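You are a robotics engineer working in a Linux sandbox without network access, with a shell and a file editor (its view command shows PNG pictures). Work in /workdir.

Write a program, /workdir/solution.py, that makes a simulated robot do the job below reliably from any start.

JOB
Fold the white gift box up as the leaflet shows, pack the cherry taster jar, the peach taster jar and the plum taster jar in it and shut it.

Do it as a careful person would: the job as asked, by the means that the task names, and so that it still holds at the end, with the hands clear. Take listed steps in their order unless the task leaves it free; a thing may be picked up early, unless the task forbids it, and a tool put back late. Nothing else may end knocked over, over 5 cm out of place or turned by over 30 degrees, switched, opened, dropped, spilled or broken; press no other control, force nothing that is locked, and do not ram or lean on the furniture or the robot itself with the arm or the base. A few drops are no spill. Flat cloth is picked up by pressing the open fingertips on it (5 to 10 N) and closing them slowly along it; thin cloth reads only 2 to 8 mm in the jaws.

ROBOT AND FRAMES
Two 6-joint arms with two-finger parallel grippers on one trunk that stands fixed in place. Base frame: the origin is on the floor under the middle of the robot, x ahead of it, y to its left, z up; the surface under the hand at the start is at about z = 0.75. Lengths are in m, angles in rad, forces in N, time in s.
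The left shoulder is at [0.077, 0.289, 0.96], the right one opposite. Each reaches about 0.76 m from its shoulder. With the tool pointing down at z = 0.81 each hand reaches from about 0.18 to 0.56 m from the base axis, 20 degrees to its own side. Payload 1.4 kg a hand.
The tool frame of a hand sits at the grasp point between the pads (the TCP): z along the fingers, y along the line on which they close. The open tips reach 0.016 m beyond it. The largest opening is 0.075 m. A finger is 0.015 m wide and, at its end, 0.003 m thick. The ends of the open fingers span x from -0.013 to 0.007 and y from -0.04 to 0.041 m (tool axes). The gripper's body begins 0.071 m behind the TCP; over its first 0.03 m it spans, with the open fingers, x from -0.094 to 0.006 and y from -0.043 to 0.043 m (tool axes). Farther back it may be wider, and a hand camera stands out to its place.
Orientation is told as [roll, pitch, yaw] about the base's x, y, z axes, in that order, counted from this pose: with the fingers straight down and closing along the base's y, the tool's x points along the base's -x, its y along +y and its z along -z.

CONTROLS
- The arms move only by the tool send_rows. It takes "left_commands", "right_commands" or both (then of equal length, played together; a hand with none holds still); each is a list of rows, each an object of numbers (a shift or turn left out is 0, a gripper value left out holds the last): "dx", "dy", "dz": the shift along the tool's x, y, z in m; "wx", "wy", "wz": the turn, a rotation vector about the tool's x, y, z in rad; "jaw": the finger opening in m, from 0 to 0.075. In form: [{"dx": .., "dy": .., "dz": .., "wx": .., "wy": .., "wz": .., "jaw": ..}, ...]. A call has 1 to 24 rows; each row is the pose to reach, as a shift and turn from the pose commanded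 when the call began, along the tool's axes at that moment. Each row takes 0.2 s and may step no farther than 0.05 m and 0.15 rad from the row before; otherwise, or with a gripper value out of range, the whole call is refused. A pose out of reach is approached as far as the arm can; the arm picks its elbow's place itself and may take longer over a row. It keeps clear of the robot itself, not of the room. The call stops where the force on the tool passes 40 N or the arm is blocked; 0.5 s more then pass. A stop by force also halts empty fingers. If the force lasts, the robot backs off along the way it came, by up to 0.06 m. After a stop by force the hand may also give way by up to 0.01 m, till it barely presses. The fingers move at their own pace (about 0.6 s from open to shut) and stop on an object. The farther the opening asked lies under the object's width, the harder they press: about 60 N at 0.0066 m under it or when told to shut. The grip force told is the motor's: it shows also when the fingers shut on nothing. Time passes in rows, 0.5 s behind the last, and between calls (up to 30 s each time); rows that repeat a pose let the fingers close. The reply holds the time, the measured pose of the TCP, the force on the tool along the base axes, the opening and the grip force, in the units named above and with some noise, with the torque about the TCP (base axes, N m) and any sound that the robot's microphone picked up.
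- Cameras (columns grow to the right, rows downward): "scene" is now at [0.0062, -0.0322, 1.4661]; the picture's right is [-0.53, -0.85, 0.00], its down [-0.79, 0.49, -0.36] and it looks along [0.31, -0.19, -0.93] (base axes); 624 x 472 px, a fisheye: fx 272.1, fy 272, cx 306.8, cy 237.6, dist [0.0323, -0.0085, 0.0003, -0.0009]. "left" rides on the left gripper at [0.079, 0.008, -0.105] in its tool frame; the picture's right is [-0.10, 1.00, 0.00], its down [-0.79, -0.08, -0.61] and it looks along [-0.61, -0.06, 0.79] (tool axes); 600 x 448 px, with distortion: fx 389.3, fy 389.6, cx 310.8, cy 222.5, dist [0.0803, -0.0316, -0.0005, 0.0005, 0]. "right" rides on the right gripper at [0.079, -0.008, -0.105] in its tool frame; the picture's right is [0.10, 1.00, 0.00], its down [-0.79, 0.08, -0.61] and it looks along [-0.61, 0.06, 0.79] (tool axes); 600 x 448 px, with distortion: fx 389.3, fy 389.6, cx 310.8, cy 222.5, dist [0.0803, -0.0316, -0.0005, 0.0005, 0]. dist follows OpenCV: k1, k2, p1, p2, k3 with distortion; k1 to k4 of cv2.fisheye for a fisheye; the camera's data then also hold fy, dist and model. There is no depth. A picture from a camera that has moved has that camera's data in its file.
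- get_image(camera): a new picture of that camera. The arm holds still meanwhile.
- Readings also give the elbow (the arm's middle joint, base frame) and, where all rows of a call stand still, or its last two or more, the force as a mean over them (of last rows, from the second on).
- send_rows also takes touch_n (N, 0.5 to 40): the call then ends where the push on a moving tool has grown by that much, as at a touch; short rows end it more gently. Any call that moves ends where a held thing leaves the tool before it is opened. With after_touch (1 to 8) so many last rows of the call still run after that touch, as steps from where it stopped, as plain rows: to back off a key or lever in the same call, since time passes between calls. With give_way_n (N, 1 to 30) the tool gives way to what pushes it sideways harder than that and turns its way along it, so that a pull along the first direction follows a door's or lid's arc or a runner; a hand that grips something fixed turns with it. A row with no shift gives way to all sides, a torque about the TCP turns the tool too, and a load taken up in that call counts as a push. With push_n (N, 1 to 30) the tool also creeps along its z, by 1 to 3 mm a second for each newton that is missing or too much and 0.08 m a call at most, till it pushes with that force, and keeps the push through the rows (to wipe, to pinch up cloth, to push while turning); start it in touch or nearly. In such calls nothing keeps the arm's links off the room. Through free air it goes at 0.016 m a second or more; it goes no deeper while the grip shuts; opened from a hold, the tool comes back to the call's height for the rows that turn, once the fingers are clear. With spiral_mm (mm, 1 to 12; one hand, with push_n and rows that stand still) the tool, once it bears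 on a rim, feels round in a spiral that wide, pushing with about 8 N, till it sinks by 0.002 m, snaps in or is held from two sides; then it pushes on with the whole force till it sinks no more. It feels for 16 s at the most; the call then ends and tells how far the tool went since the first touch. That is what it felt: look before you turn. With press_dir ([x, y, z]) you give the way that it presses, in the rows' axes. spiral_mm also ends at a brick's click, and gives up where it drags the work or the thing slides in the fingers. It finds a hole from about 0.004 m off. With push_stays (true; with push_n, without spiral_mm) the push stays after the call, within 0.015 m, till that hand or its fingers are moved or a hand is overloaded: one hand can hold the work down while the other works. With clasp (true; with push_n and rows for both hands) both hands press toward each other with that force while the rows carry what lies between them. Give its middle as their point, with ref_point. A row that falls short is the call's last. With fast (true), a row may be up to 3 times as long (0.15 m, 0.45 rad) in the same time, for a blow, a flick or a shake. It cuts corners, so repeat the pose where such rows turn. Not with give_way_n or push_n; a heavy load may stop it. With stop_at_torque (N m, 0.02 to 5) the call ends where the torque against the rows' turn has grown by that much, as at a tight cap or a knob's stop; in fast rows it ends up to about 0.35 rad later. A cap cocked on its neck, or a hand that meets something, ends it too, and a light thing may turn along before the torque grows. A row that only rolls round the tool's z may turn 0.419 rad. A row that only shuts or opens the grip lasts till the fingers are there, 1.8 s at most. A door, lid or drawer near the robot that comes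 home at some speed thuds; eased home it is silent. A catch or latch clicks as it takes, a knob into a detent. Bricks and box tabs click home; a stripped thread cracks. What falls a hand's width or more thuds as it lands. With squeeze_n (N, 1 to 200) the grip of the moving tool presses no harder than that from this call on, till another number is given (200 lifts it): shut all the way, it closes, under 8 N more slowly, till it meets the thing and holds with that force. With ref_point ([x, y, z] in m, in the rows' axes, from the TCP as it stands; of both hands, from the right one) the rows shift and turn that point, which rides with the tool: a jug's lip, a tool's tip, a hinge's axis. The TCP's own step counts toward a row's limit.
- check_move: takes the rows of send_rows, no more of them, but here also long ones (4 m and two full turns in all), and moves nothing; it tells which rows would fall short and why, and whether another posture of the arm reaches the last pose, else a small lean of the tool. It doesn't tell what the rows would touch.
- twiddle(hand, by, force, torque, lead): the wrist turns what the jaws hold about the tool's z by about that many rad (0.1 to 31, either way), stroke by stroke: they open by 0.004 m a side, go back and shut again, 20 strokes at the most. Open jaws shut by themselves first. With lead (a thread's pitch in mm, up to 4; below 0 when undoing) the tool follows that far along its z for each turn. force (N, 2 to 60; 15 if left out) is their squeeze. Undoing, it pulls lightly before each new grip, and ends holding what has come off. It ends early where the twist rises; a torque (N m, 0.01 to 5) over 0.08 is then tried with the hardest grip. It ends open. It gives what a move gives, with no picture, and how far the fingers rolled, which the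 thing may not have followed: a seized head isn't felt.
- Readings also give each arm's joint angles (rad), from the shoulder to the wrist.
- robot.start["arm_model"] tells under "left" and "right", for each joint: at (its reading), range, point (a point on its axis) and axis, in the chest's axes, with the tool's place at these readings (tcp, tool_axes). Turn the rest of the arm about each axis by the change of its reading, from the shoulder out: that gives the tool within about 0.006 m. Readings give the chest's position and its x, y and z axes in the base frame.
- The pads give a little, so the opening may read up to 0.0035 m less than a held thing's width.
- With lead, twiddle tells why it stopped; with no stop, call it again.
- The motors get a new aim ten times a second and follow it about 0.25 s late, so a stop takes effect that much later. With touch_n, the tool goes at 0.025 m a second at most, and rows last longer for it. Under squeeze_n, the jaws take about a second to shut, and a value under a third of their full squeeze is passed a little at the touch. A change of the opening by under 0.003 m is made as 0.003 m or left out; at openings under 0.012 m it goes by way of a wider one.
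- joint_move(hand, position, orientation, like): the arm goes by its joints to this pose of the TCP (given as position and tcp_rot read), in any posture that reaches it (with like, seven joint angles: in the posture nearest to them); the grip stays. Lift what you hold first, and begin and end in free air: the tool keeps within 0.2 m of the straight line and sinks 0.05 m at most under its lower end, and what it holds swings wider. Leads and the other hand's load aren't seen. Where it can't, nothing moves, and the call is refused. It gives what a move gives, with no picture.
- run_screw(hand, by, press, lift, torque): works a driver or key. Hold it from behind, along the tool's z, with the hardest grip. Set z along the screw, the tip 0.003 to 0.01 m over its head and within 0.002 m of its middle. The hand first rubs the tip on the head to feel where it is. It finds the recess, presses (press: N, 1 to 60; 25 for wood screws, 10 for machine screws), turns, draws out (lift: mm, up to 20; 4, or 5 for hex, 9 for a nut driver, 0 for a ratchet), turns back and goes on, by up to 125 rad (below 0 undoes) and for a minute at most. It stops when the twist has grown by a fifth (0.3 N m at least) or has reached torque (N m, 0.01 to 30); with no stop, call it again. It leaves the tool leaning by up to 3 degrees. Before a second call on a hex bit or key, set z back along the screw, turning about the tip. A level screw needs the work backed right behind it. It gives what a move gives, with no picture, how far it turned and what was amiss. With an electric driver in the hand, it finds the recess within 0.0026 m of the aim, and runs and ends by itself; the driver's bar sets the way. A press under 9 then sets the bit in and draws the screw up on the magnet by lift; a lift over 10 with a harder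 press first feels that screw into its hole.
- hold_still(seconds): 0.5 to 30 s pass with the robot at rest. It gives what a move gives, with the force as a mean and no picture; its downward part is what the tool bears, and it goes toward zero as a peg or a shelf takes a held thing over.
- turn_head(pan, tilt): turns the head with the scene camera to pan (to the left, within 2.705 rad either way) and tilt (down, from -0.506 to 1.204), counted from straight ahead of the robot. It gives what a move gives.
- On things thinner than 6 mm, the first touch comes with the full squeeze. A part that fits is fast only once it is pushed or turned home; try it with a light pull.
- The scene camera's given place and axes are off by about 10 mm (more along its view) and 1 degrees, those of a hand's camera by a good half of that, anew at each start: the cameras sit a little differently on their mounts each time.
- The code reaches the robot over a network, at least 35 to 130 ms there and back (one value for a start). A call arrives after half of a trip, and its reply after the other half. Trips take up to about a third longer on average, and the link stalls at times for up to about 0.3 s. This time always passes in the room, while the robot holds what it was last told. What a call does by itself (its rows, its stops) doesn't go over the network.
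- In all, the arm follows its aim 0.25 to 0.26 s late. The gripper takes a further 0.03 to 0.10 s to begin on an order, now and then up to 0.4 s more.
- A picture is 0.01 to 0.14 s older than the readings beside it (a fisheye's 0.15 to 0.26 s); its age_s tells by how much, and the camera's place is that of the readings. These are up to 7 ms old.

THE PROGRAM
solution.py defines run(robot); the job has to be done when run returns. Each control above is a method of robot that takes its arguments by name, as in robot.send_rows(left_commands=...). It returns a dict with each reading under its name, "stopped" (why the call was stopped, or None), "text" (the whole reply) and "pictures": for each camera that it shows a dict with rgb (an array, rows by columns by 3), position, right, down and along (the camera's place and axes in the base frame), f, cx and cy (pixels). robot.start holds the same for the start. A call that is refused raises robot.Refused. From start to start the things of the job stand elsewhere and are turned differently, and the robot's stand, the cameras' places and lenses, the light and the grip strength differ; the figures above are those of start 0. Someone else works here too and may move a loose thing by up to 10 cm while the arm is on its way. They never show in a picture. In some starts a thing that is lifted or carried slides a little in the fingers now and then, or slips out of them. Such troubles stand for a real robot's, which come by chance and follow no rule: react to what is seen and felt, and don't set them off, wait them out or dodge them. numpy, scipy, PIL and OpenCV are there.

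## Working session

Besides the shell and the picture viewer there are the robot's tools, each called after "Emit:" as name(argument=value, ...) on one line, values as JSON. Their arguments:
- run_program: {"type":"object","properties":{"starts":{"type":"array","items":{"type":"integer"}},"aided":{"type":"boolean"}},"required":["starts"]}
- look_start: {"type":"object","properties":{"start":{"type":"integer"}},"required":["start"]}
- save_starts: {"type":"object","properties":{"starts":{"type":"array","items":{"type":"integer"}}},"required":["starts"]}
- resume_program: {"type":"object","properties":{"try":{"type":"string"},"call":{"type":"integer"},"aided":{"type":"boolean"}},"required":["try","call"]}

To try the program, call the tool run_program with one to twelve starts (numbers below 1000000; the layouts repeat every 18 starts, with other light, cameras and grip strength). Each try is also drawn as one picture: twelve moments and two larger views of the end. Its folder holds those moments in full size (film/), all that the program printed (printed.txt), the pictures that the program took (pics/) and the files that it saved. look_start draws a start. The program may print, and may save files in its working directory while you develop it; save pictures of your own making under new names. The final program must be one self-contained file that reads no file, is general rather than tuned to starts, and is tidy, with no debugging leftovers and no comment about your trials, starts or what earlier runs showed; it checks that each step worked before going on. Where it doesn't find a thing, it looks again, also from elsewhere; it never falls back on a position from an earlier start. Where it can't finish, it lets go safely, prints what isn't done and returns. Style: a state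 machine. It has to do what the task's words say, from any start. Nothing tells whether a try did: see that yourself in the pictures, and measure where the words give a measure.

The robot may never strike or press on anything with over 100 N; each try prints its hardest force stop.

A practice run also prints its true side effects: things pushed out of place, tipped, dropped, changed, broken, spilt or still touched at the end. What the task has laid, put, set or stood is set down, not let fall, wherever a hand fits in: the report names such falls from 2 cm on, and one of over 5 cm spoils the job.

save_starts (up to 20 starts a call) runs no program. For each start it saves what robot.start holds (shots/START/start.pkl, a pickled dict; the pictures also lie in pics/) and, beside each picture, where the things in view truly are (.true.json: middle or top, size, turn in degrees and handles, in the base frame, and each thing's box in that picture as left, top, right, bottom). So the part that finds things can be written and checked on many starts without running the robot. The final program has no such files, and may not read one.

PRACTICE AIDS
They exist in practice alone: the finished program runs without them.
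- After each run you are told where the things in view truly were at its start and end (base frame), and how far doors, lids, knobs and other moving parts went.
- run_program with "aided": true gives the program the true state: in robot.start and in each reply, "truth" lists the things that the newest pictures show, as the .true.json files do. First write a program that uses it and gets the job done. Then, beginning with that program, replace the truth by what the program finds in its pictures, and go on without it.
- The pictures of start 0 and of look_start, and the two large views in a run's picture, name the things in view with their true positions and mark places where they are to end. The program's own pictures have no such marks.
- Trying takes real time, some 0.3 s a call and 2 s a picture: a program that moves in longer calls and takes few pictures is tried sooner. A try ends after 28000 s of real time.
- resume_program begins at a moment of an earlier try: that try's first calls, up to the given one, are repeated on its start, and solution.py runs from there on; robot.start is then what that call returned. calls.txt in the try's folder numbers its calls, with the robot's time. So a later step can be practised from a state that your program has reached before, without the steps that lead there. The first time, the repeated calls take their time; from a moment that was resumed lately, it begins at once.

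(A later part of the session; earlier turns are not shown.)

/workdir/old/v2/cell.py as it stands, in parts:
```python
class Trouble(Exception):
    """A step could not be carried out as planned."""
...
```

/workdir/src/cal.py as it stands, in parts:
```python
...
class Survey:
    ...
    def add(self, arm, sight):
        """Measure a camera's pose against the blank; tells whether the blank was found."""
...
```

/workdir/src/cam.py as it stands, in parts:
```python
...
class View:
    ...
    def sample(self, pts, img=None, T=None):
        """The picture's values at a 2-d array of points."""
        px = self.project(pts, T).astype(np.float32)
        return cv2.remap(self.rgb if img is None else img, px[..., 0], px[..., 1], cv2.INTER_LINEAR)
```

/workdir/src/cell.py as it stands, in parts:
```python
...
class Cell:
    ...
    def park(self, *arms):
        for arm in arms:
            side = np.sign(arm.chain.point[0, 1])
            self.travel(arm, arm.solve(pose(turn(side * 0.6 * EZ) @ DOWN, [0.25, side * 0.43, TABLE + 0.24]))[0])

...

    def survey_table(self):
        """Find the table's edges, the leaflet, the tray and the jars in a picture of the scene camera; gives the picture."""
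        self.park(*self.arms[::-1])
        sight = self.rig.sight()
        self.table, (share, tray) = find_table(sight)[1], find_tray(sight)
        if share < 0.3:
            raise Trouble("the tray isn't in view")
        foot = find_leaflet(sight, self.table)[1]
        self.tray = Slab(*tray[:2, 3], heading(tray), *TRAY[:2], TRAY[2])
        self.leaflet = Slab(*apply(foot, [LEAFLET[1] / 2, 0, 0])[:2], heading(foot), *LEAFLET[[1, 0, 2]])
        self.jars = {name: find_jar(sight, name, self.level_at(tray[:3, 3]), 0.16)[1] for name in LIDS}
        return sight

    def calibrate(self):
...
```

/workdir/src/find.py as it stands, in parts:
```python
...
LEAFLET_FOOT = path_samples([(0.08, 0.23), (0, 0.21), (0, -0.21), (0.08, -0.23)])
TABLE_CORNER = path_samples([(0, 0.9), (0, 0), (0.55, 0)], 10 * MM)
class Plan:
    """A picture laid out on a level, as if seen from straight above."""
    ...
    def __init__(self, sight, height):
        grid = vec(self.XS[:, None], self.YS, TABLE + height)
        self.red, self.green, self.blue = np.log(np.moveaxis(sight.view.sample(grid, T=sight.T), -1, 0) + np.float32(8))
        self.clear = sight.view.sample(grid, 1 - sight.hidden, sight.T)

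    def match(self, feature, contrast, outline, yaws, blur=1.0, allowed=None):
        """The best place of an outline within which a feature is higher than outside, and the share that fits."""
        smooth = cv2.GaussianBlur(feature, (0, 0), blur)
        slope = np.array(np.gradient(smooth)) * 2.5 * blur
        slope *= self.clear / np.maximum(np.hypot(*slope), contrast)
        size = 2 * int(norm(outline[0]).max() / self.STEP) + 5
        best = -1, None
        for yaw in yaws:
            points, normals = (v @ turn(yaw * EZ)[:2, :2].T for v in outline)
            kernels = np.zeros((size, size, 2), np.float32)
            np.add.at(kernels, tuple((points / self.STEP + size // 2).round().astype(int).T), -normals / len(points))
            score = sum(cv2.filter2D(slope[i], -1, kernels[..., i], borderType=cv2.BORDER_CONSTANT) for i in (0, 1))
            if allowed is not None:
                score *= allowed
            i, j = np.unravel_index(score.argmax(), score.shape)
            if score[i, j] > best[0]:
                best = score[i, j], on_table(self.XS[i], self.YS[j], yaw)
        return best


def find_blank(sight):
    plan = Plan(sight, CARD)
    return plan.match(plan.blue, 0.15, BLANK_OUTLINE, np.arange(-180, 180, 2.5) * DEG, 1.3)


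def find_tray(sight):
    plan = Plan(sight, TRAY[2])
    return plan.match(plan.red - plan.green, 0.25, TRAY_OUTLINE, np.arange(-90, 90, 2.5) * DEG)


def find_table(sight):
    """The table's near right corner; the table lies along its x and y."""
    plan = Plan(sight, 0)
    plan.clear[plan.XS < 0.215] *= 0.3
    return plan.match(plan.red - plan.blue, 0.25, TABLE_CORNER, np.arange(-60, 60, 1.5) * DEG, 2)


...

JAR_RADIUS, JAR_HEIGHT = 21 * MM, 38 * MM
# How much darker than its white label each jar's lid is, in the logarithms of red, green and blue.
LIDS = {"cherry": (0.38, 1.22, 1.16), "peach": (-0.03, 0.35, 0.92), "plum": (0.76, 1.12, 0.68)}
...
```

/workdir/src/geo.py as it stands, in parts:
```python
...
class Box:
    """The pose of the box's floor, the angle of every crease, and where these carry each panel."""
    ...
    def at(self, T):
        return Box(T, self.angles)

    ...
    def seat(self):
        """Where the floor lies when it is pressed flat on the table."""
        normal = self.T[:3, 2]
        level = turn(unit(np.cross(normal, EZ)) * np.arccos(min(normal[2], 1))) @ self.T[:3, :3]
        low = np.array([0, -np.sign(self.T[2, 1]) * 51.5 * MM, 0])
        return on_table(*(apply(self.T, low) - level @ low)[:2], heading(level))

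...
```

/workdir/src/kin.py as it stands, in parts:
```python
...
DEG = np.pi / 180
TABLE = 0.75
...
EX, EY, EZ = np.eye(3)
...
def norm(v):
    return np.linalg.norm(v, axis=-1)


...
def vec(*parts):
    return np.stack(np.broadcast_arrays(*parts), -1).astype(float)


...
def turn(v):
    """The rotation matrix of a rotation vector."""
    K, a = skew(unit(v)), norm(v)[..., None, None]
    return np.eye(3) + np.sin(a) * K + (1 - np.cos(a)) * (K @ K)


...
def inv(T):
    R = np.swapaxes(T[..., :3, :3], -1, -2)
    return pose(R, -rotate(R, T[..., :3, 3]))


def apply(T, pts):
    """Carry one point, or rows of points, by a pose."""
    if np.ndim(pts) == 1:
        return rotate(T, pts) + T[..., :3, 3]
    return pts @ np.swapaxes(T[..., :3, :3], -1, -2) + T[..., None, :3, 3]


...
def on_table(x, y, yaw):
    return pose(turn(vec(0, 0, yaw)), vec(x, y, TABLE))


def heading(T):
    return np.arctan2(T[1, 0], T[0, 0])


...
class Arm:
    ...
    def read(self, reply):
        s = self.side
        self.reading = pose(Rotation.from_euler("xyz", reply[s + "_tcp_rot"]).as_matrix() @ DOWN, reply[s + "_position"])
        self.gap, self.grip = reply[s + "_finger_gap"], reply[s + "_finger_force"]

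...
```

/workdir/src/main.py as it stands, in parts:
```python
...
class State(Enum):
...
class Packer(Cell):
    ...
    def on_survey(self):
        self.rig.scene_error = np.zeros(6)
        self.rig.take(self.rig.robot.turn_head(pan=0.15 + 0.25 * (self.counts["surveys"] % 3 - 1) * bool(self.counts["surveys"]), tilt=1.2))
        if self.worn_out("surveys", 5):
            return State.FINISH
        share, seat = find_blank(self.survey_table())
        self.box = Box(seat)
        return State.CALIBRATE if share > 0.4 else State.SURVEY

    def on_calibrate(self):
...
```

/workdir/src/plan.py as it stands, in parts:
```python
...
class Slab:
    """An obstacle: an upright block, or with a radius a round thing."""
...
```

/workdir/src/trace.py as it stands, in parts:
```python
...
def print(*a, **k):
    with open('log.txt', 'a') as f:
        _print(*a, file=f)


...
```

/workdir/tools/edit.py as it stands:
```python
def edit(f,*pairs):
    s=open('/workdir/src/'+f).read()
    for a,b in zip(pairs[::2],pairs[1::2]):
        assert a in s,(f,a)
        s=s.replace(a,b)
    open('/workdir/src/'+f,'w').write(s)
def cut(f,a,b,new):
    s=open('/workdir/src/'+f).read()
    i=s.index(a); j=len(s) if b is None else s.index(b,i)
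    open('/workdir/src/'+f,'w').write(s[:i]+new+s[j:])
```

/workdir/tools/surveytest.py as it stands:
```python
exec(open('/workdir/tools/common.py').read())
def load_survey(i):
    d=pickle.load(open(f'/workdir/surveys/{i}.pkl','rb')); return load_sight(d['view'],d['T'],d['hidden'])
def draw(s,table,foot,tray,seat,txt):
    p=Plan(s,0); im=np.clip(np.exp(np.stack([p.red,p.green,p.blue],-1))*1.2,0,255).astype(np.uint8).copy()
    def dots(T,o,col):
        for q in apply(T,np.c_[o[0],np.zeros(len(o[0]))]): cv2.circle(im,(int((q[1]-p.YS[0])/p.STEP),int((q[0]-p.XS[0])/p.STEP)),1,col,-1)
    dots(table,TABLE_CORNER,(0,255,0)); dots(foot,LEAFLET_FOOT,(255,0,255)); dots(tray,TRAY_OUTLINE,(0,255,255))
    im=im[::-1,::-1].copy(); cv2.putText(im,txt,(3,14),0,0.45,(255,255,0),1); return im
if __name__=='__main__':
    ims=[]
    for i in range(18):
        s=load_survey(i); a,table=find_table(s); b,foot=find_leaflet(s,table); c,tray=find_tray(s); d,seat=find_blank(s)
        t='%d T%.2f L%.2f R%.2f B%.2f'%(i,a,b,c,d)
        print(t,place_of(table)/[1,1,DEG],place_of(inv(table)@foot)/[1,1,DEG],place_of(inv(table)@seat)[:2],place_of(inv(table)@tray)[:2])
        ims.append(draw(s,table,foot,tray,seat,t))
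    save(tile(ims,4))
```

View /workdir/view/a.png

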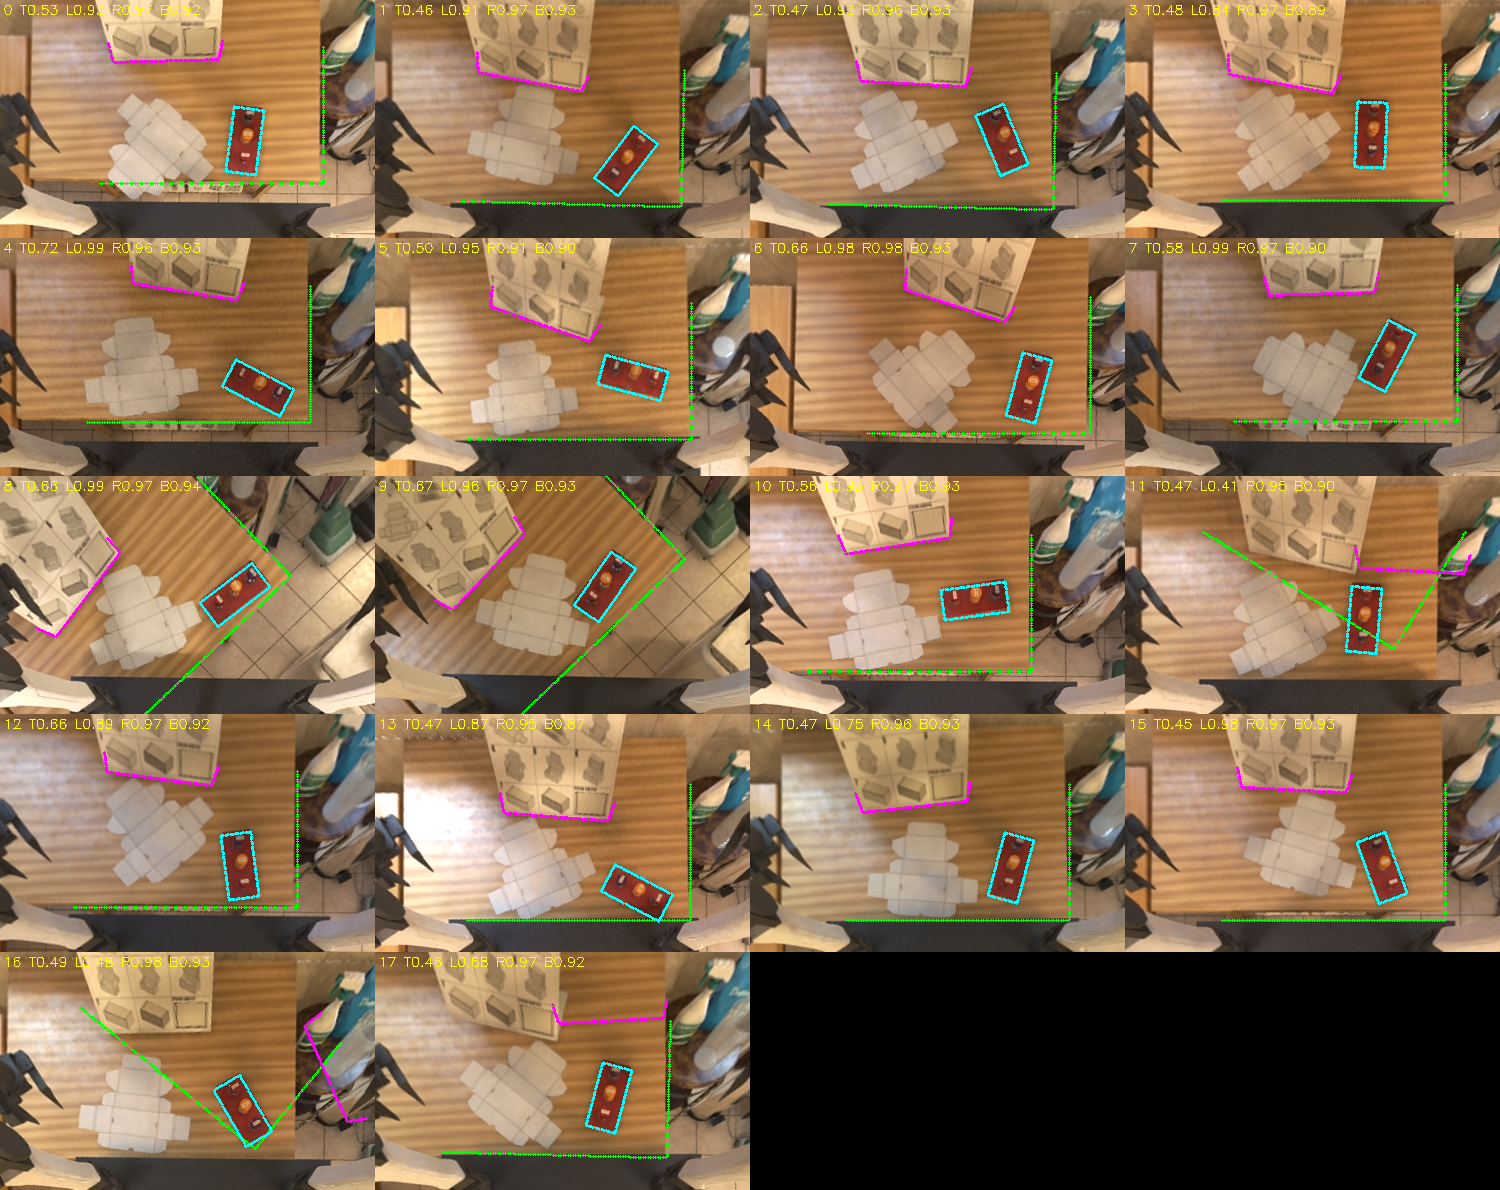

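```bash
cd /workdir; export OMP_NUM_THREADS=1; cat > /tmp/b.py <<'E'
__name__='x'
exec(open('/workdir/tools/surveytest.py').read())
def maps(self, feature, contrast, outline, yaws, blur=1.0):
    smooth = cv2.GaussianBlur(feature, (0, 0), blur)
    slope = np.array(np.gradient(smooth)) * 2.5 * blur
    slope *= self.clear / np.maximum(np.hypot(*slope), contrast)
    size = 2 * int(norm(outline[0]).max() / self.STEP) + 5
    out=[]
    for yaw in yaws:
        points, normals = (v @ turn(yaw * EZ)[:2, :2].T for v in outline)
        kernels = np.zeros((size, size, 2), np.float32)
        np.add.at(kernels, tuple((points / self.STEP + size // 2).round().astype(int).T), -normals / len(points))
        out.append(sum(cv2.filter2D(slope[i], -1, kernels[..., i], borderType=cv2.BORDER_CONSTANT) for i in (0, 1)))
    return np.array(out)
def top2(p,S,yaws,r=0.08):
    k,i,j=np.unravel_index(S.argmax(),S.shape)
    far=(np.hypot(p.XS[:,None]-p.XS[i],p.YS-p.YS[j])>r)[None]|(abs(yaws-yaws[k])>12*DEG)[:,None,None]
    return '%.2f/%.2f(%.2f %.2f %d)'%(S.max(),(S*far).max(),p.XS[i],p.YS[j],yaws[k]/DEG),on_table(p.XS[i],p.YS[j],yaws[k])
for n in range(18):
    s=load_survey(n); tray=find_tray(s)[1]; seat=find_blank(s)[1]
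    p=Plan(s,0); grid=vec(p.XS[:,None],p.YS,TABLE); keep=p.clear.copy()
    p.clear[p.XS<0.215]*=0.3
    yaws=np.arange(-60,60,1.5)*DEG
    P=np.array([tray[:3,3],seat[:3,3]])
    ok=np.array([(((P[:,None,None]-grid)@turn(y*EZ))[...,:2]>0.07).all((0,-1)) for y in yaws])
    a,table=top2(p,maps(p,p.red-p.blue,0.25,TABLE_CORNER,yaws,2)*ok,yaws)
    p.clear=keep
    b,_=top2(p,maps(p,p.red-p.blue,0.4,TABLE_CORNER,yaws,2)*ok,yaws)
    d=apply(inv(table),grid); yaws=heading(table)+np.arange(-30,31,1.5)*DEG
    ok=(d[...,0]>0.3)&(d[...,0]<0.7)&(d[...,1]>0.25)
    r=[top2(p,maps(p,f,c,LEAFLET_FOOT,yaws,1.3)*ok,yaws,0.12)[0] for f,c in ((p.blue,0.25),(p.blue-p.red,0.25),(p.blue-p.red,0.4))]
    print(n,a,b,'|',*r)
E
python3 /tmp/b.py
```

```text
0 0.53/0.45(0.27 -0.50 0) 0.65/0.55(0.19 -0.50 0) | 0.93/0.60(0.76 0.14 1) 0.72/0.55(0.76 0.14 1) 0.60/0.45(0.76 0.14 1)
1 0.46/0.31(0.17 -0.42 -1) 0.80/0.63(0.19 -0.43 0) | 0.91/0.55(0.67 0.18 -10) 0.66/0.46(0.67 0.18 -8) 0.52/0.35(0.67 0.18 -10)
2 0.47/0.34(0.16 -0.41 -1) 0.82/0.65(0.17 -0.42 0) | 0.93/0.65(0.67 0.15 -2) 0.76/0.57(0.66 0.15 -4) 0.68/0.52(0.66 0.15 -2)
3 0.48/0.39(0.20 -0.48 0) 0.85/0.65(0.19 -0.48 0) | 0.84/0.64(0.67 0.18 -10) 0.69/0.58(0.66 0.18 -10) 0.63/0.54(0.66 0.18 -10)
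4 0.72/0.55(0.26 -0.44 0) 0.67/0.59(0.18 -0.44 0) | 0.99/0.62(0.79 0.06 -9) 0.98/0.55(0.79 0.06 -9) 0.83/0.47(0.79 0.06 -10)
5 0.50/0.34(0.19 -0.47 0) 0.83/0.61(0.19 -0.46 0) | 0.95/0.60(0.66 0.14 -19) 0.92/0.54(0.65 0.14 -18) 0.78/0.50(0.65 0.14 -18)
6 0.66/0.51(0.22 -0.56 0) 0.64/0.50(0.17 -0.55 -1) | 0.98/0.60(0.73 -0.02 -18) 0.97/0.56(0.73 -0.02 -18) 0.89/0.52(0.73 -0.02 -18)
7 0.58/0.44(0.27 -0.53 0) 0.62/0.49(0.18 -0.53 0) | 0.99/0.64(0.78 0.01 1) 0.98/0.55(0.78 0.01 3) 0.88/0.48(0.77 0.01 3)
8 0.66/0.46(0.60 -0.36 43) 0.53/0.52(0.60 -0.37 43) | 0.99/0.69(0.53 0.45 52) 0.97/0.56(0.53 0.45 52) 0.89/0.49(0.53 0.44 52)
9 0.67/0.46(0.67 -0.44 43) 0.55/0.52(0.19 -0.39 -1) | 0.96/0.61(0.62 0.34 46) 0.92/0.54(0.62 0.34 46) 0.86/0.50(0.62 0.34 47)
10 0.56/0.43(0.22 -0.33 0) 0.66/0.65(0.17 -0.32 -1) | 0.93/0.68(0.72 0.21 9) 0.75/0.57(0.72 0.21 9) 0.70/0.48(0.72 0.21 9)
11 0.44/0.31(0.17 -0.46 -1) 0.77/0.59(0.18 -0.46 0) | 0.93/0.65(0.65 0.10 -11) 0.90/0.60(0.65 0.10 -11) 0.81/0.53(0.65 0.10 -11)
12 0.66/0.55(0.23 -0.39 0) 0.71/0.63(0.19 -0.38 -1) | 0.89/0.62(0.74 0.16 -7) 0.74/0.55(0.74 0.16 -7) 0.55/0.41(0.74 0.16 -7)
13 0.47/0.29(0.17 -0.46 0) 0.80/0.58(0.18 -0.46 0) | 0.87/0.61(0.59 0.08 -4) 0.68/0.53(0.59 0.08 -3) 0.55/0.45(0.59 0.08 -4)
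14 0.47/0.28(0.17 -0.48 0) 0.79/0.57(0.17 -0.48 0) | 0.75/0.58(0.63 0.14 6) 0.67/0.46(0.63 0.14 7) 0.49/0.32(0.63 0.14 6)
15 0.45/0.37(0.17 -0.48 0) 0.69/0.50(0.17 -0.48 0) | 0.98/0.66(0.70 0.12 -3) 0.81/0.55(0.70 0.12 -3) 0.65/0.43(0.69 0.12 -3)
16 0.44/0.32(0.17 -0.38 -1) 0.80/0.66(0.16 -0.39 -1) | 0.84/0.68(0.68 0.17 1) 0.71/0.61(0.68 0.17 1) 0.66/0.53(0.68 0.17 1)
17 0.46/0.32(0.18 -0.37 -1) 0.81/0.68(0.19 -0.38 0) | 0.66/0.58(0.69 0.28 -13) 0.55/0.50(0.69 0.28 -13) 0.43/0.38(0.69 0.28 -13)
```

```bash
cd /workdir; export OMP_NUM_THREADS=1; python3 - <<'E'
s=open('/tmp/b.py').read()
s=s.replace("    b,_=top2(p,maps(p,p.red-p.blue,0.4,TABLE_CORNER,yaws,2)*ok,yaws)\n","")
s=s.replace("((p.blue,0.25),(p.blue-p.red,0.25),(p.blue-p.red,0.4))","((p.blue,0.15),(p.green-p.red,0.08),(p.green-0.5*p.red,0.1),(p.green+p.blue-p.red,0.25))").replace("print(n,a,b,'|',*r)","print(n,*r)").replace(">0.25)",">0.3)")
open('/tmp/b.py','w').write(s)
E
python3 /tmp/b.py
```

```text
0 0.96/0.76(0.76 0.14 1) 0.86/0.57(0.76 0.14 1) 0.98/0.65(0.76 0.14 1) 0.94/0.66(0.76 0.14 1)
1 0.96/0.64(0.67 0.18 -10) 0.79/0.50(0.67 0.18 -10) 0.96/0.56(0.67 0.18 -10) 0.92/0.56(0.67 0.18 -10)
2 0.96/0.73(0.67 0.15 -4) 0.90/0.56(0.67 0.15 -2) 0.97/0.68(0.67 0.15 -2) 0.94/0.67(0.67 0.15 -4)
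3 0.88/0.68(0.67 0.18 -10) 0.78/0.61(0.66 0.18 -9) 0.92/0.68(0.67 0.18 -10) 0.85/0.66(0.67 0.18 -10)
4 0.99/0.71(0.79 0.06 -9) 0.98/0.58(0.79 0.06 -9) 0.98/0.67(0.79 0.06 -9) 0.99/0.66(0.79 0.06 -9)
5 0.96/0.68(0.66 0.14 -19) 0.92/0.60(0.65 0.14 -19) 0.94/0.66(0.66 0.14 -19) 0.95/0.61(0.66 0.14 -19)
6 0.98/0.70(0.73 -0.02 -18) 0.98/0.56(0.73 -0.02 -18) 0.98/0.61(0.73 -0.02 -18) 0.98/0.62(0.73 -0.02 -18)
7 0.99/0.73(0.78 0.01 1) 0.99/0.57(0.78 0.01 3) 0.99/0.65(0.78 0.01 1) 0.99/0.67(0.78 0.01 1)
8 0.99/0.80(0.53 0.45 52) 0.99/0.56(0.53 0.45 52) 0.99/0.69(0.53 0.44 52) 0.99/0.73(0.53 0.45 52)
9 0.98/0.73(0.62 0.34 46) 0.95/0.56(0.62 0.34 46) 0.97/0.62(0.62 0.34 46) 0.97/0.65(0.62 0.34 46)
10 0.96/0.79(0.73 0.21 9) 0.87/0.56(0.72 0.21 9) 0.99/0.68(0.73 0.21 9) 0.94/0.73(0.72 0.21 9)
11 0.95/0.65(0.65 0.10 -11) 0.92/0.66(0.65 0.09 -11) 0.93/0.70(0.65 0.10 -11) 0.95/0.67(0.65 0.10 -11)
12 0.93/0.69(0.74 0.16 -7) 0.84/0.57(0.74 0.16 -7) 0.93/0.64(0.74 0.16 -6) 0.91/0.63(0.74 0.16 -7)
13 0.89/0.69(0.59 0.08 -4) 0.77/0.55(0.59 0.08 -3) 0.92/0.62(0.59 0.08 -4) 0.87/0.63(0.59 0.08 -4)
14 0.73/0.73(0.63 0.15 6) 0.73/0.48(0.63 0.14 7) 0.82/0.62(0.63 0.14 6) 0.74/0.60(0.63 0.15 6)
15 0.99/0.74(0.70 0.12 -3) 0.94/0.58(0.70 0.12 -3) 0.99/0.68(0.70 0.12 -3) 0.98/0.68(0.70 0.12 -3)
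16 0.85/0.77(0.68 0.17 1) 0.82/0.59(0.68 0.17 1) 0.93/0.66(0.68 0.17 1) 0.84/0.70(0.68 0.17 1)
17 0.68/0.62(0.67 0.18 -14) 0.65/0.54(0.69 0.28 -13) 0.72/0.55(0.69 0.28 -13) 0.67/0.55(0.69 0.28 -13)
```

```bash
cd /workdir; export OMP_NUM_THREADS=1; python3 - <<'E'
exec(open('/workdir/tools/edit.py').read())
edit('find.py','''        grid = vec(self.XS[:, None], self.YS, TABLE + height)
        self.red, self.green, self.blue = np.log(np.moveaxis(sight.view.sample(grid, T=sight.T), -1, 0) + np.float32(8))
        self.clear = sight.view.sample(grid, 1 - sight.hidden, sight.T)
''','''        self.grid = vec(self.XS[:, None], self.YS, TABLE + height)
        self.red, self.green, self.blue = np.log(np.moveaxis(sight.view.sample(self.grid, T=sight.T), -1, 0) + np.float32(8))
        self.clear = sight.view.sample(self.grid, 1 - sight.hidden, sight.T)
''','blur=1.0, allowed=None):','blur=1.0, allowed=lambda yaw: True):','''            if allowed is not None:
                score *= allowed
''','''            score *= allowed(yaw)
''')
cut('find.py','def find_table(sight):','JAR_RADIUS, JAR_HEIGHT','''def find_table(sight, *seats):
    """The near right corner of the table that some seats are on; the table lies along its x and y."""
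    plan = Plan(sight, 0)
    plan.clear[plan.XS < 0.215] *= 0.3
    offsets = np.array([seat[:3, 3] - plan.grid for seat in seats])
    holds = lambda yaw: ((offsets @ turn(yaw * EZ))[..., :2] > 0.06).all((0, -1))
    return plan.match(plan.red - plan.blue, 0.25, TABLE_CORNER, np.arange(-60, 60, 1.5) * DEG, 2, holds)


def find_leaflet(sight, table):
    """The middle of the foot of the leaflet, which stands at the back of the table and leans along its x."""
    plan = Plan(sight, 0)
    at_back = (abs(apply(inv(table), plan.grid)[..., :2] - [0.5, 0.6]) < [0.2, 0.3]).all(-1)
    return plan.match(plan.green - plan.red / 2, 0.1, LEAFLET_FOOT, heading(table) + np.arange(-30, 31, 1.5) * DEG, 1.3, lambda yaw: at_back)


''')
cut('cell.py','    def survey_table(self):','        self.tray = Slab(','''    def survey_table(self):
        """Find the blank, the tray, the table's edges, the leaflet and the jars with the scene camera; gives the blank's seat."""
        def sure(what, least, share, seat):
            if share < least:
                raise Trouble("the %s isn't in view" % what)
            return seat

        self.park(*self.arms[::-1])
        sight = self.rig.sight()
        blank, tray = sure("blank", 0.5, *find_blank(sight)), sure("tray", 0.5, *find_tray(sight))
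        self.table = sure("table", 0.3, *find_table(sight, blank, tray))
        foot = sure("leaflet", 0.5, *find_leaflet(sight, self.table))
''')
edit('cell.py','''for name in LIDS}
        return sight
''','''for name in LIDS}
        return blank
''')
edit('main.py','''        share, seat = find_blank(self.survey_table())
        self.box = Box(seat)
        return State.CALIBRATE if share > 0.4 else State.SURVEY
''','''        self.box = Box(self.survey_table())
        return State.CALIBRATE
''')
E
sed -i 's/s=load_survey(i); a,table=find_table(s); b,foot=find_leaflet(s,table); c,tray=find_tray(s); d,seat=find_blank(s)/s=load_survey(i); c,tray=find_tray(s); d,seat=find_blank(s); a,table=find_table(s,seat,tray); b,foot=find_leaflet(s,table)/' tools/surveytest.py; time python3 tools/surveytest.py | cut -c1-90; for s in 25 32; do grep -n -B7 -A4 'TEXT.*force on tool' runs/076_start$s/log.txt | cut -c1-260; done
```

```text
0 T0.53 L0.98 R0.97 B0.92 [ 0.266 -0.496  0.   ] [0.492 0.632 1.5  ] [0.176 0.632] [0.172 
1 T0.46 L0.96 R0.97 B0.93 [ 0.174 -0.424 -1.5  ] [ 0.484  0.617 -9.   ] [0.195 0.633] [0.1
2 T0.47 L0.97 R0.96 B0.93 [ 0.162 -0.412 -1.5  ] [ 0.489  0.573 -1.5  ] [0.196 0.597] [0.2
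3 T0.48 L0.92 R0.97 B0.89 [ 0.198 -0.484  0.   ] [  0.468   0.66  -10.5  ] [0.196 0.624] [
4 T0.72 L0.98 R0.96 B0.93 [ 0.262 -0.444  0.   ] [ 0.524  0.504 -9.   ] [0.148 0.672] [0.1
5 T0.50 L0.94 R0.91 B0.90 [ 0.194 -0.468  0.   ] [  0.464   0.608 -19.5  ] [0.132 0.668] [
6 T0.66 L0.98 R0.98 B0.93 [ 0.218 -0.564  0.   ] [  0.512   0.544 -18.   ] [0.184 0.708] [
7 T0.58 L0.99 R0.97 B0.90 [ 0.266 -0.532  0.   ] [0.512 0.544 1.5  ] [0.152 0.548] [0.264 
8 T0.66 L0.99 R0.97 B0.94 [ 0.602 -0.364 43.5  ] [0.501 0.638 9.   ] [0.231 0.58 ] [0.099 
9 T0.67 L0.97 R0.97 B0.93 [ 0.67 -0.44 43.5 ] [0.502 0.604 3.   ] [0.233 0.617] [0.139 0.3
10 T0.56 L0.99 R0.97 B0.93 [ 0.218 -0.328  0.   ] [0.508 0.536 9.   ] [0.136 0.584] [0.284
11 T0.44 L0.93 R0.95 B0.90 [ 0.17  -0.456 -1.5  ] [  0.465   0.564 -10.5  ] [0.16 0.62] [0
12 T0.66 L0.93 R0.97 B0.92 [ 0.226 -0.392  0.   ] [ 0.516  0.552 -6.   ] [0.264 0.536] [0.
13 T0.47 L0.92 R0.95 B0.87 [ 0.174 -0.464  0.   ] [ 0.416  0.54  -4.5  ] [0.144 0.592] [0.
14 T0.47 L0.82 R0.96 B0.93 [ 0.174 -0.48   0.   ] [0.46 0.62 6.  ] [0.128 0.584] [0.212 0.
15 T0.45 L0.99 R0.97 B0.93 [ 0.174 -0.484  0.   ] [ 0.524  0.608 -3.   ] [0.232 0.58 ] [0.
16 T0.44 L0.93 R0.98 B0.93 [ 0.166 -0.384 -1.5  ] [0.497 0.569 3.   ] [0.135 0.648] [0.194
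17 T0.46 L0.72 R0.97 B0.92 [ 0.178 -0.368 -1.5  ] [  0.499   0.661 -12.   ] [0.196 0.625] 
real	1m44.870s
user	1m36.487s
sys	0m8.353s
```

```bash
cd /workdir; for s in 25 32; do grep -n -B8 -A3 'a move was stopped' runs/076_start$s/log.txt | cut -c1-330; done
```

```text
31-214 -- PLAN n89 
32-214 plan raise the back wall: l cost 9 room 1.45 cpu 13 -> (0.41 0.14 -142)
33-214 -- RESEAT n89 
34-234 do Drag+Drag r 0.13 -0.02 0.12 0.16 1.08 -0.01 -0.01 1.07 -0.07 0.03 0.00 0.00 0.42 0.01 0.01 0.42 0.42 0.02 -0.47
35-240 TEXT n94 stopped in row 8 (left hand): the force on the tool passed its limit at 40 N (the readings are from after the stop); the commanded pose is now the measured one F [0.2, 0.2, -0.6] [0.9, 0.3, -0.3]
36-240    . l -74,31,3 F 0,0,0 g0 ft0/0 | F=39 B=10 (417 14 y-27 t0)
37-242    . l -76,32,69 F 0,0,2 g0 ft2/2 | F=39 B=10 (417 14 y-27 t0)
38-246    . r 116,-40,67 F 0,0,2 g0 ft1/15 | F=39 B=10 (418 15 y-27 t10)
39:reseat: a move was stopped: stopped in row 8 (left hand): the force on the tool passed its limit at 40 N (the readings are from after the stop); the commanded pose is now the measured one
40-246 -- RECOVER n98 
41-253 -- INSPECT n100 
42-253 look1 sh0.85 F=41 B=8 box(0.423 0.021 0.758 y-27 t9) ERR 5 6 y0.3  cpu 0
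--
81-388 -- FOLD n153 raise the back wall
82-397 do Press+Sweep r 67 -30 0.09 0.38 -3.30 -71 249 0.82 0.64 1.91 73 250 0.12 -0.09 2.73 0.40 0.10 -1.83
83-398    . r 64,-30,22 F 0,1,-2 g0 ft0/3 | F=38 B=11 (391 92 y-105 t10)
84-401    . r 67,-39,-1 F 0,1,-18 g0 ft0/18 | F=38 B=11 (390 92 y-105 t0)
85-409 TEXT n160 stopped in row 24 (right hand): the force on the tool passed its limit at 40 N (the readings are from after the stop); the commanded pose is now the measured one F [-1.7, 0.9, -1.0] [1.1, 0.7, 1.2]
86-409    . l -14,84,191 F 0,0,0 g0 ft2/1 | F=38 B=72 L=5 (366 94 y-103 t3)
87-412    . l -32,69,255 F -1,0,2 g0 ft10/1 | F=38 B=35 (363 96 y-101 t0)
88-415    . r 67,-55,60 F 0,-1,4 g0 ft3/1 | F=38 B=35 (363 96 y-101 t0)
89:fold: a move was stopped: stopped in row 24 (right hand): the force on the tool passed its limit at 40 N (the readings are from after the stop); the commanded pose is now the measured one
90-415 -- RECOVER n164 
91-423 -- INSPECT n168 
92-423 look1 sh0.88 F=26 B=14 L=35 TK=-2 rfe=6 rbe=-9 rO=-7 lfe=6 lbe=4 lW=9 lO=-5 box(0.368 0.099 0.756 y-100 t3) ERR 5 3 y1.2 F-11 B-21 L+34 rfe+6 rbe-8 rO-7 lfe+5 lW+8 lO-5 cpu 2
38-260 plan lift the floor off the table: l cost 2 room 0.95 cpu 7 -> (0.40 0.10 2)
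39-260 -- RESEAT n97 
40-276 do Drag+Drag l -0.06 0.14 0.01 -0.00 2.25 0.01 -0.02 2.25 0.01 -0.09 -0.00 0.03 2.49 0.00 0.03 2.49 0.44 0.10 -0.45
41-281    . r 4,-96,1 F 0,1,-6 g0 ft7/9 |  (447 104 y-26 t0)
42-284 TEXT n103 stopped in row 10 (left hand): the force on the tool passed its limit at 40 N (the readings are from after the stop); the commanded pose is now the measured one F [-1.4, 0.3, 1.1] [2.3, 1.9, 1.4]
43-284    . r 3,-105,2 F 0,0,0 g0 ft1/3 |  (430 103 y-18 t0)
44-287    . r 4,-106,66 F -1,-1,4 g0 ft1/2 |  (430 103 y-18 t0)
45-290    . l -150,87,67 F 0,0,2 g0 ft1/0 |  (430 103 y-18 t0)
46:reseat: a move was stopped: stopped in row 10 (left hand): the force on the tool passed its limit at 40 N (the readings are from after the stop); the commanded pose is now the measured one
47-290 -- RECOVER n107 
48-298 -- INSPECT n109 
49-298 look1 sh0.92  box(0.426 0.102 0.750 y-18 t0) ERR -4 -1 y-0.2  cpu 0
```

```bash
cd /workdir; sed -n 1,200p src/motions.py
```

```text
# ---------------------------------------------------------------- motions of one hand at the box

LEAN, ROLL = (-1.0, 1.0), (-4.0, 4.0)
TURN = [LEAN, LEAN, ROLL]
HOVER = 7 * MM
READY, HOLD, WORK, LEAVE = 0, 10, 20, 30
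WINGS = ("wing", 1), ("wing", -1)


def raised(T, height):
    return shifted(T, height * EZ)


class Motion:
    """A family of ways for a hand: the bounds of its numbers and, for given numbers, its keys, flaws and rooms."""
    laden = False

    def flaws(self, *numbers):
        return []

    def rooms(self, *numbers):
        return []

    def strain(self, *all_keys):
        return []


def inside(names, x, y):
    """How far, in millimetres, a place on the flat blank lies within one of some panels."""
    return -np.min([PANELS[INDEX[name]].beyond(np.array([x, y]) * MM) for name in names], 0) / MM


class Press(Motion):
    """The shut fingertips push a panel down: a lying one on the table, or one whose outer face is up on what bears it."""

    def __init__(self, box, panel, xs, ys, force, lying=True):
        self.now, self.box, self.panel, self.force = box.local(), box.flat(panel if lying else "floor"), panel, force
        self.height, self.narrow = (7 if lying else -4), panel[0] == "top"
        self.bounds = [xs, ys] + TURN

    def keys(self, x, y, *turned):
        R = tool_turn(*turned)
        T = placed(R, self.box.spot(self.panel, x, y, self.height))
        touch = raised(placed(R, self.now.spot(self.panel, x, y, self.height)), MM)
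        above = backed(touch, 35 * MM)
        return [Key(HOLD, above, 0, self.now), Key(HOLD, touch, 0, self.now, rest=int(self.narrow), exact=self.narrow),
                Key(HOLD + 1, T, 0, self.box, self.force, speed=0.06, rest=2), Key(LEAVE, T, 0, None), Key(LEAVE, above, 0, None)]

    def flaws(self, x, y, lean_x, lean_y, roll):
        return [1.5 * lean_x, 1.5 * lean_y] + [5 * lean_x, 3 * lean_y, 4 * np.sin(roll)] * self.narrow

    def strain(self, held, work=()):
        """How the other hand's push tends to spin the box about this hold."""
        return [np.cross(apply(key.T, TIP) - apply(held[2].T, TIP), key.force)[..., 2] / (12 * MM * norm(self.force)) for key in work]


class Drag(Motion):
    """One of two hands that press lightly on the lying card and slide it over the table; they go on by what it lags behind them."""
    LAG = 12 * MM

    def __init__(self, box, stops):
        self.now, self.box, self.stops = box.local(), box.flat(), stops
        self.lying = [p.name for p, corners in zip(PANELS, self.box.corners()) if corners[:, 2].max() < CARD]
        self.bounds = [(-0.21, 0.21), (-0.1, 0.25)] + TURN * 2

    def keys(self, x, y, *turned):
        start, end = np.array(turned[:3]), np.array(turned[3:])
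        tips = [rotate(stop, vec(x, y, HOVER)) + stop[:3, 3] for stop in self.stops]
        length = norm(np.diff(tips, axis=0)).sum(0)[..., None]
        tips.append(tips[-1] + unit(tips[-1] - tips[-2]) * length * (0.12 + self.LAG / (length + self.LAG)))
        poses = [placed(tool_turn(*start + t * (end - start)), tip) for t, tip in zip(np.linspace(0, 1, len(tips)), tips)]
        boxes = [self.box.at(stop) for stop in self.stops + self.stops[-1:]]
        keys = [Key(READY, backed(poses[0], 50 * MM), 0, self.now), Key(HOLD, poses[0], 0, boxes[0], -8 * EZ, speed=0.06, rest=1)]
        for T, box, way in zip(poses[1:], boxes[1:], np.diff(tips, axis=0)):
            keys.append(Key(WORK, T, 0, box, 2 * way / (norm(way)[..., None] + 5 * MM) - 8 * EZ, speed=0.07))
        return keys + [Key(WORK, T, 0, box, -5 * EZ, rest=1), Key(LEAVE, T, 0, box), Key(LEAVE, backed(T, 50 * MM), 0, box)]

    def flaws(self, x, y, *turned):
        return [turned[i] for i in (0, 1, 3, 4)] + [0.5 * (turned[2] - turned[5])]

    def rooms(self, x, y, *turned):
        return [inside(self.lying, x / MM, y / MM) / 15]

    def strain(self, one, other):
        return [np.minimum(norm(apply(one[1].T, TIP) - apply(other[1].T, TIP)) - 0.21, 0) / 0.03]


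class Pry(Motion):
    """A finger's pad pushes against the front wall's cut edge and lifts it by friction, turning the floor about the back crease."""
    JAW, LEAN = 40 * MM, 9 * DEG

    def __init__(self, box, push):
        self.states, self.push = [box.folded({"back": a}).flat("back") for a in (0, 10, 21, 32, 44)], push
        self.bounds = [(-78, 78), (0.02, 0.25), (-1, 1)]

    def keys(self, x, heel, flip):
        R, pad = tool_turn(heel * np.sign(flip), self.LEAN, np.pi * (flip < 0)), vec(0, -np.sign(flip) * self.JAW / 2, TIP[2])
        at = lambda box, beyond: placed(R, box.spot("front", x, -112.4 - beyond, 0) + HOVER * EZ, pad)
        flat, last, touched = self.states[0], self.states[-1], ("front",)
        outside, edge = at(flat, 12), at(flat, 0)
        keys = [Key(WORK, raised(outside, 30 * MM), self.JAW, flat), Key(WORK, outside, self.JAW, flat, -4.5 * EZ, speed=0.06, rest=1),
                Key(WORK, edge, self.JAW, flat, [0, 5, -6], touched, speed=0.04),
                Key(WORK, edge, self.JAW, flat, [0, self.push, -5], touched, speed=0.04)]
        keys += [Key(WORK, at(box, 0), self.JAW, box, rotate(box.T, [0, self.push, -0.5]), touched, speed=0.04) for box in self.states[1:]]
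        return keys + [Key(WORK, at(last, 12), self.JAW, last, speed=0.08)]

    def flaws(self, x, heel, flip):
        return [5 * (heel - 0.1)]

    def rooms(self, x, heel, flip):
        return [(abs(x) - 14) / 7]


class Sweep(Motion):
    """The shut fingertips push on a panel's outer face and turn it about its crease; the long lid they also lead back."""

    def __init__(self, box, crease, start, end, angle, press=1.0, touched=(), early=False):
        self.now, self.box, self.crease, self.press = box.local(), box.flat(), crease, press
        self.early, self.touched = early, (crease,) + touched
        first = max(box[crease] + 5, 25)
        self.states = [self.box.folded({crease: a}) for a in np.linspace(first, angle, int((angle - first) / 36) + 2)]
        self.bounds = start + TURN + end + TURN

    def keys(self, *numbers):
        k = INDEX[self.crease]
        start, end = np.array(numbers[:5]), np.array(numbers[5:])
        keys = self.entry(*start)
        for box, t in zip(self.states, np.linspace(0, 1, len(self.states))):
            x, y, *turned = np.r_[start[:2] + t * t * (end - start)[:2], start[2:] + t * (end - start)[2:]]
            R, normal, out = tool_turn(*turned), box.frames[k, :3, 2], rotate(box.frames[k], PANELS[k].out)
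            wedge = np.clip(-R[..., 2] @ normal, 0, 0.7)[..., None]
            push = PANELS[k].moment / ((vec(x, y, 0) * MM - PANELS[k].pivot) @ PANELS[k].out)[..., None]
            T = placed(R, box.spot(self.crease, x, y, -4))
            stage = HOLD + 1 if self.early and t == 0 else WORK
            keys.append(Key(stage, T, 0, box, push * (normal - wedge * out) * (1 if t else 0.6), self.touched, speed=0.08))
        if self.crease == "back":
            away = [Key(WORK, key.T, 0, key.box, touched=key.touched) for key in keys[-2::-1]]
        else:
            away = [Key(WORK, backed(T, 20 * MM), 0, box, touched=self.touched), Key(WORK, backed(T, 75 * MM), 0, box)]
        return keys + [Key(WORK, T, 0, box, normal * push * self.press, self.touched, rest=5, dwell=12 * (self.press > 1))] + away

    def entry(self, x, y, *turned):
        """The way behind the panel, along the fingers."""
        box, stage = (self.now, READY) if self.early else (self.box, WORK)
        R = tool_turn(*turned)
        inside = box.spot(self.crease, x, y, -18)
        inside[..., 2] = np.maximum(inside[..., 2], HOVER)
        T = placed(R, inside)
        return [Key(stage, backed(T, 50 * MM), 0, box), Key(stage, backed(T, 20 * MM), 0, box, speed=0.08), Key(stage, T, 0, box, speed=0.08)]

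    def flaws(self, *numbers):
        return [0.5 * (a - b) for a, b in zip(numbers[2:5], numbers[7:])]

    def rooms(self, *numbers):
        start, end = np.array(numbers[:2]), np.array(numbers[5:7])
        notch = [(x * np.sign(start[0]) - 14) / 8 for x in (start[0], end[0])] * (self.crease == "front")
        return notch + [inside(self.touched, *start + t * (end - start)) / 4 + 1 * (t > 0) for t in np.linspace(0, 1, 5)]


class Stroke(Motion):
    """The shut fingertips lead an ear round near its end; they begin low down, where its wall yields least, and rise to lift it over the floor."""
    LEVER = 40

    def __init__(self, box, ear, angle):
        self.box, self.ear = box.flat(), ear
        self.states = [self.box.folded({ear: a}) for a in np.linspace(box[ear] + 5, angle, int((angle - box[ear]) / 28) + 2)]
        self.bounds = [(11, 16)] + TURN * 2

    def keys(self, height, *turned):
        k, start, end = INDEX[self.ear], np.array(turned[:3]), np.array(turned[3:])

        def at(box, t, gap):
            y = np.sign(PANELS[k].outline[0, 1]) * (51.5 + height + np.interp(box[self.ear], (-10, 70), (0, 8)))
            return placed(tool_turn(*start + t * (end - start)), box.spot(self.ear, self.ear[1] * (89.6 + self.LEVER), y, -gap))

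        T, touch = at(self.box, 0, 17), dict(touched=(self.ear,), depth=12 * MM, speed=0.07)
        keys = [Key(WORK, backed(T, 60 * MM), 0, self.box), Key(WORK, backed(T, 25 * MM), 0, self.box, **touch), Key(WORK, T, 0, self.box, **touch)]
        for box, t in zip(self.states, np.linspace(0, 1, len(self.states))):
            T, push = at(box, t, 6), box.frames[k, :3, 2] * PANELS[k].moment / (self.LEVER * MM)
            keys.append(Key(WORK, T, 0, box, push * min(0.4 + 3 * t, 1), **touch))
        away = at(box, 1, 10)
        return keys + [Key(WORK, T, 0, box, push, rest=2, **touch), Key(WORK, away, 0, box, **touch), Key(WORK, raised(away, 30 * MM), 0, box, **touch),
                       Key(WORK, raised(away, 65 * MM), 0, box)]

    def flaws(self, height, *turned):
        return [(height - 11) / 3] + [0.4 * (a - b) for a, b in zip(turned[:3], turned[3:])]


class Pinch(Motion):
    """The fingers take a panel by its faces and lead it through some states of the box.

    Each stop is a state, a force, the point where that acts (None: at the fingers) and how long to stay.
    In a double wall, further panels lie behind the one that is taken.
    """
    OPEN, REACH = 26 * MM, 85 * MM

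    def __init__(self, box, panels, xs, ys, ways, stops, holds=False, behind=()):
        self.now, self.panels, self.stops, self.holds, self.behind = box.local(), panels, stops, holds, behind
```

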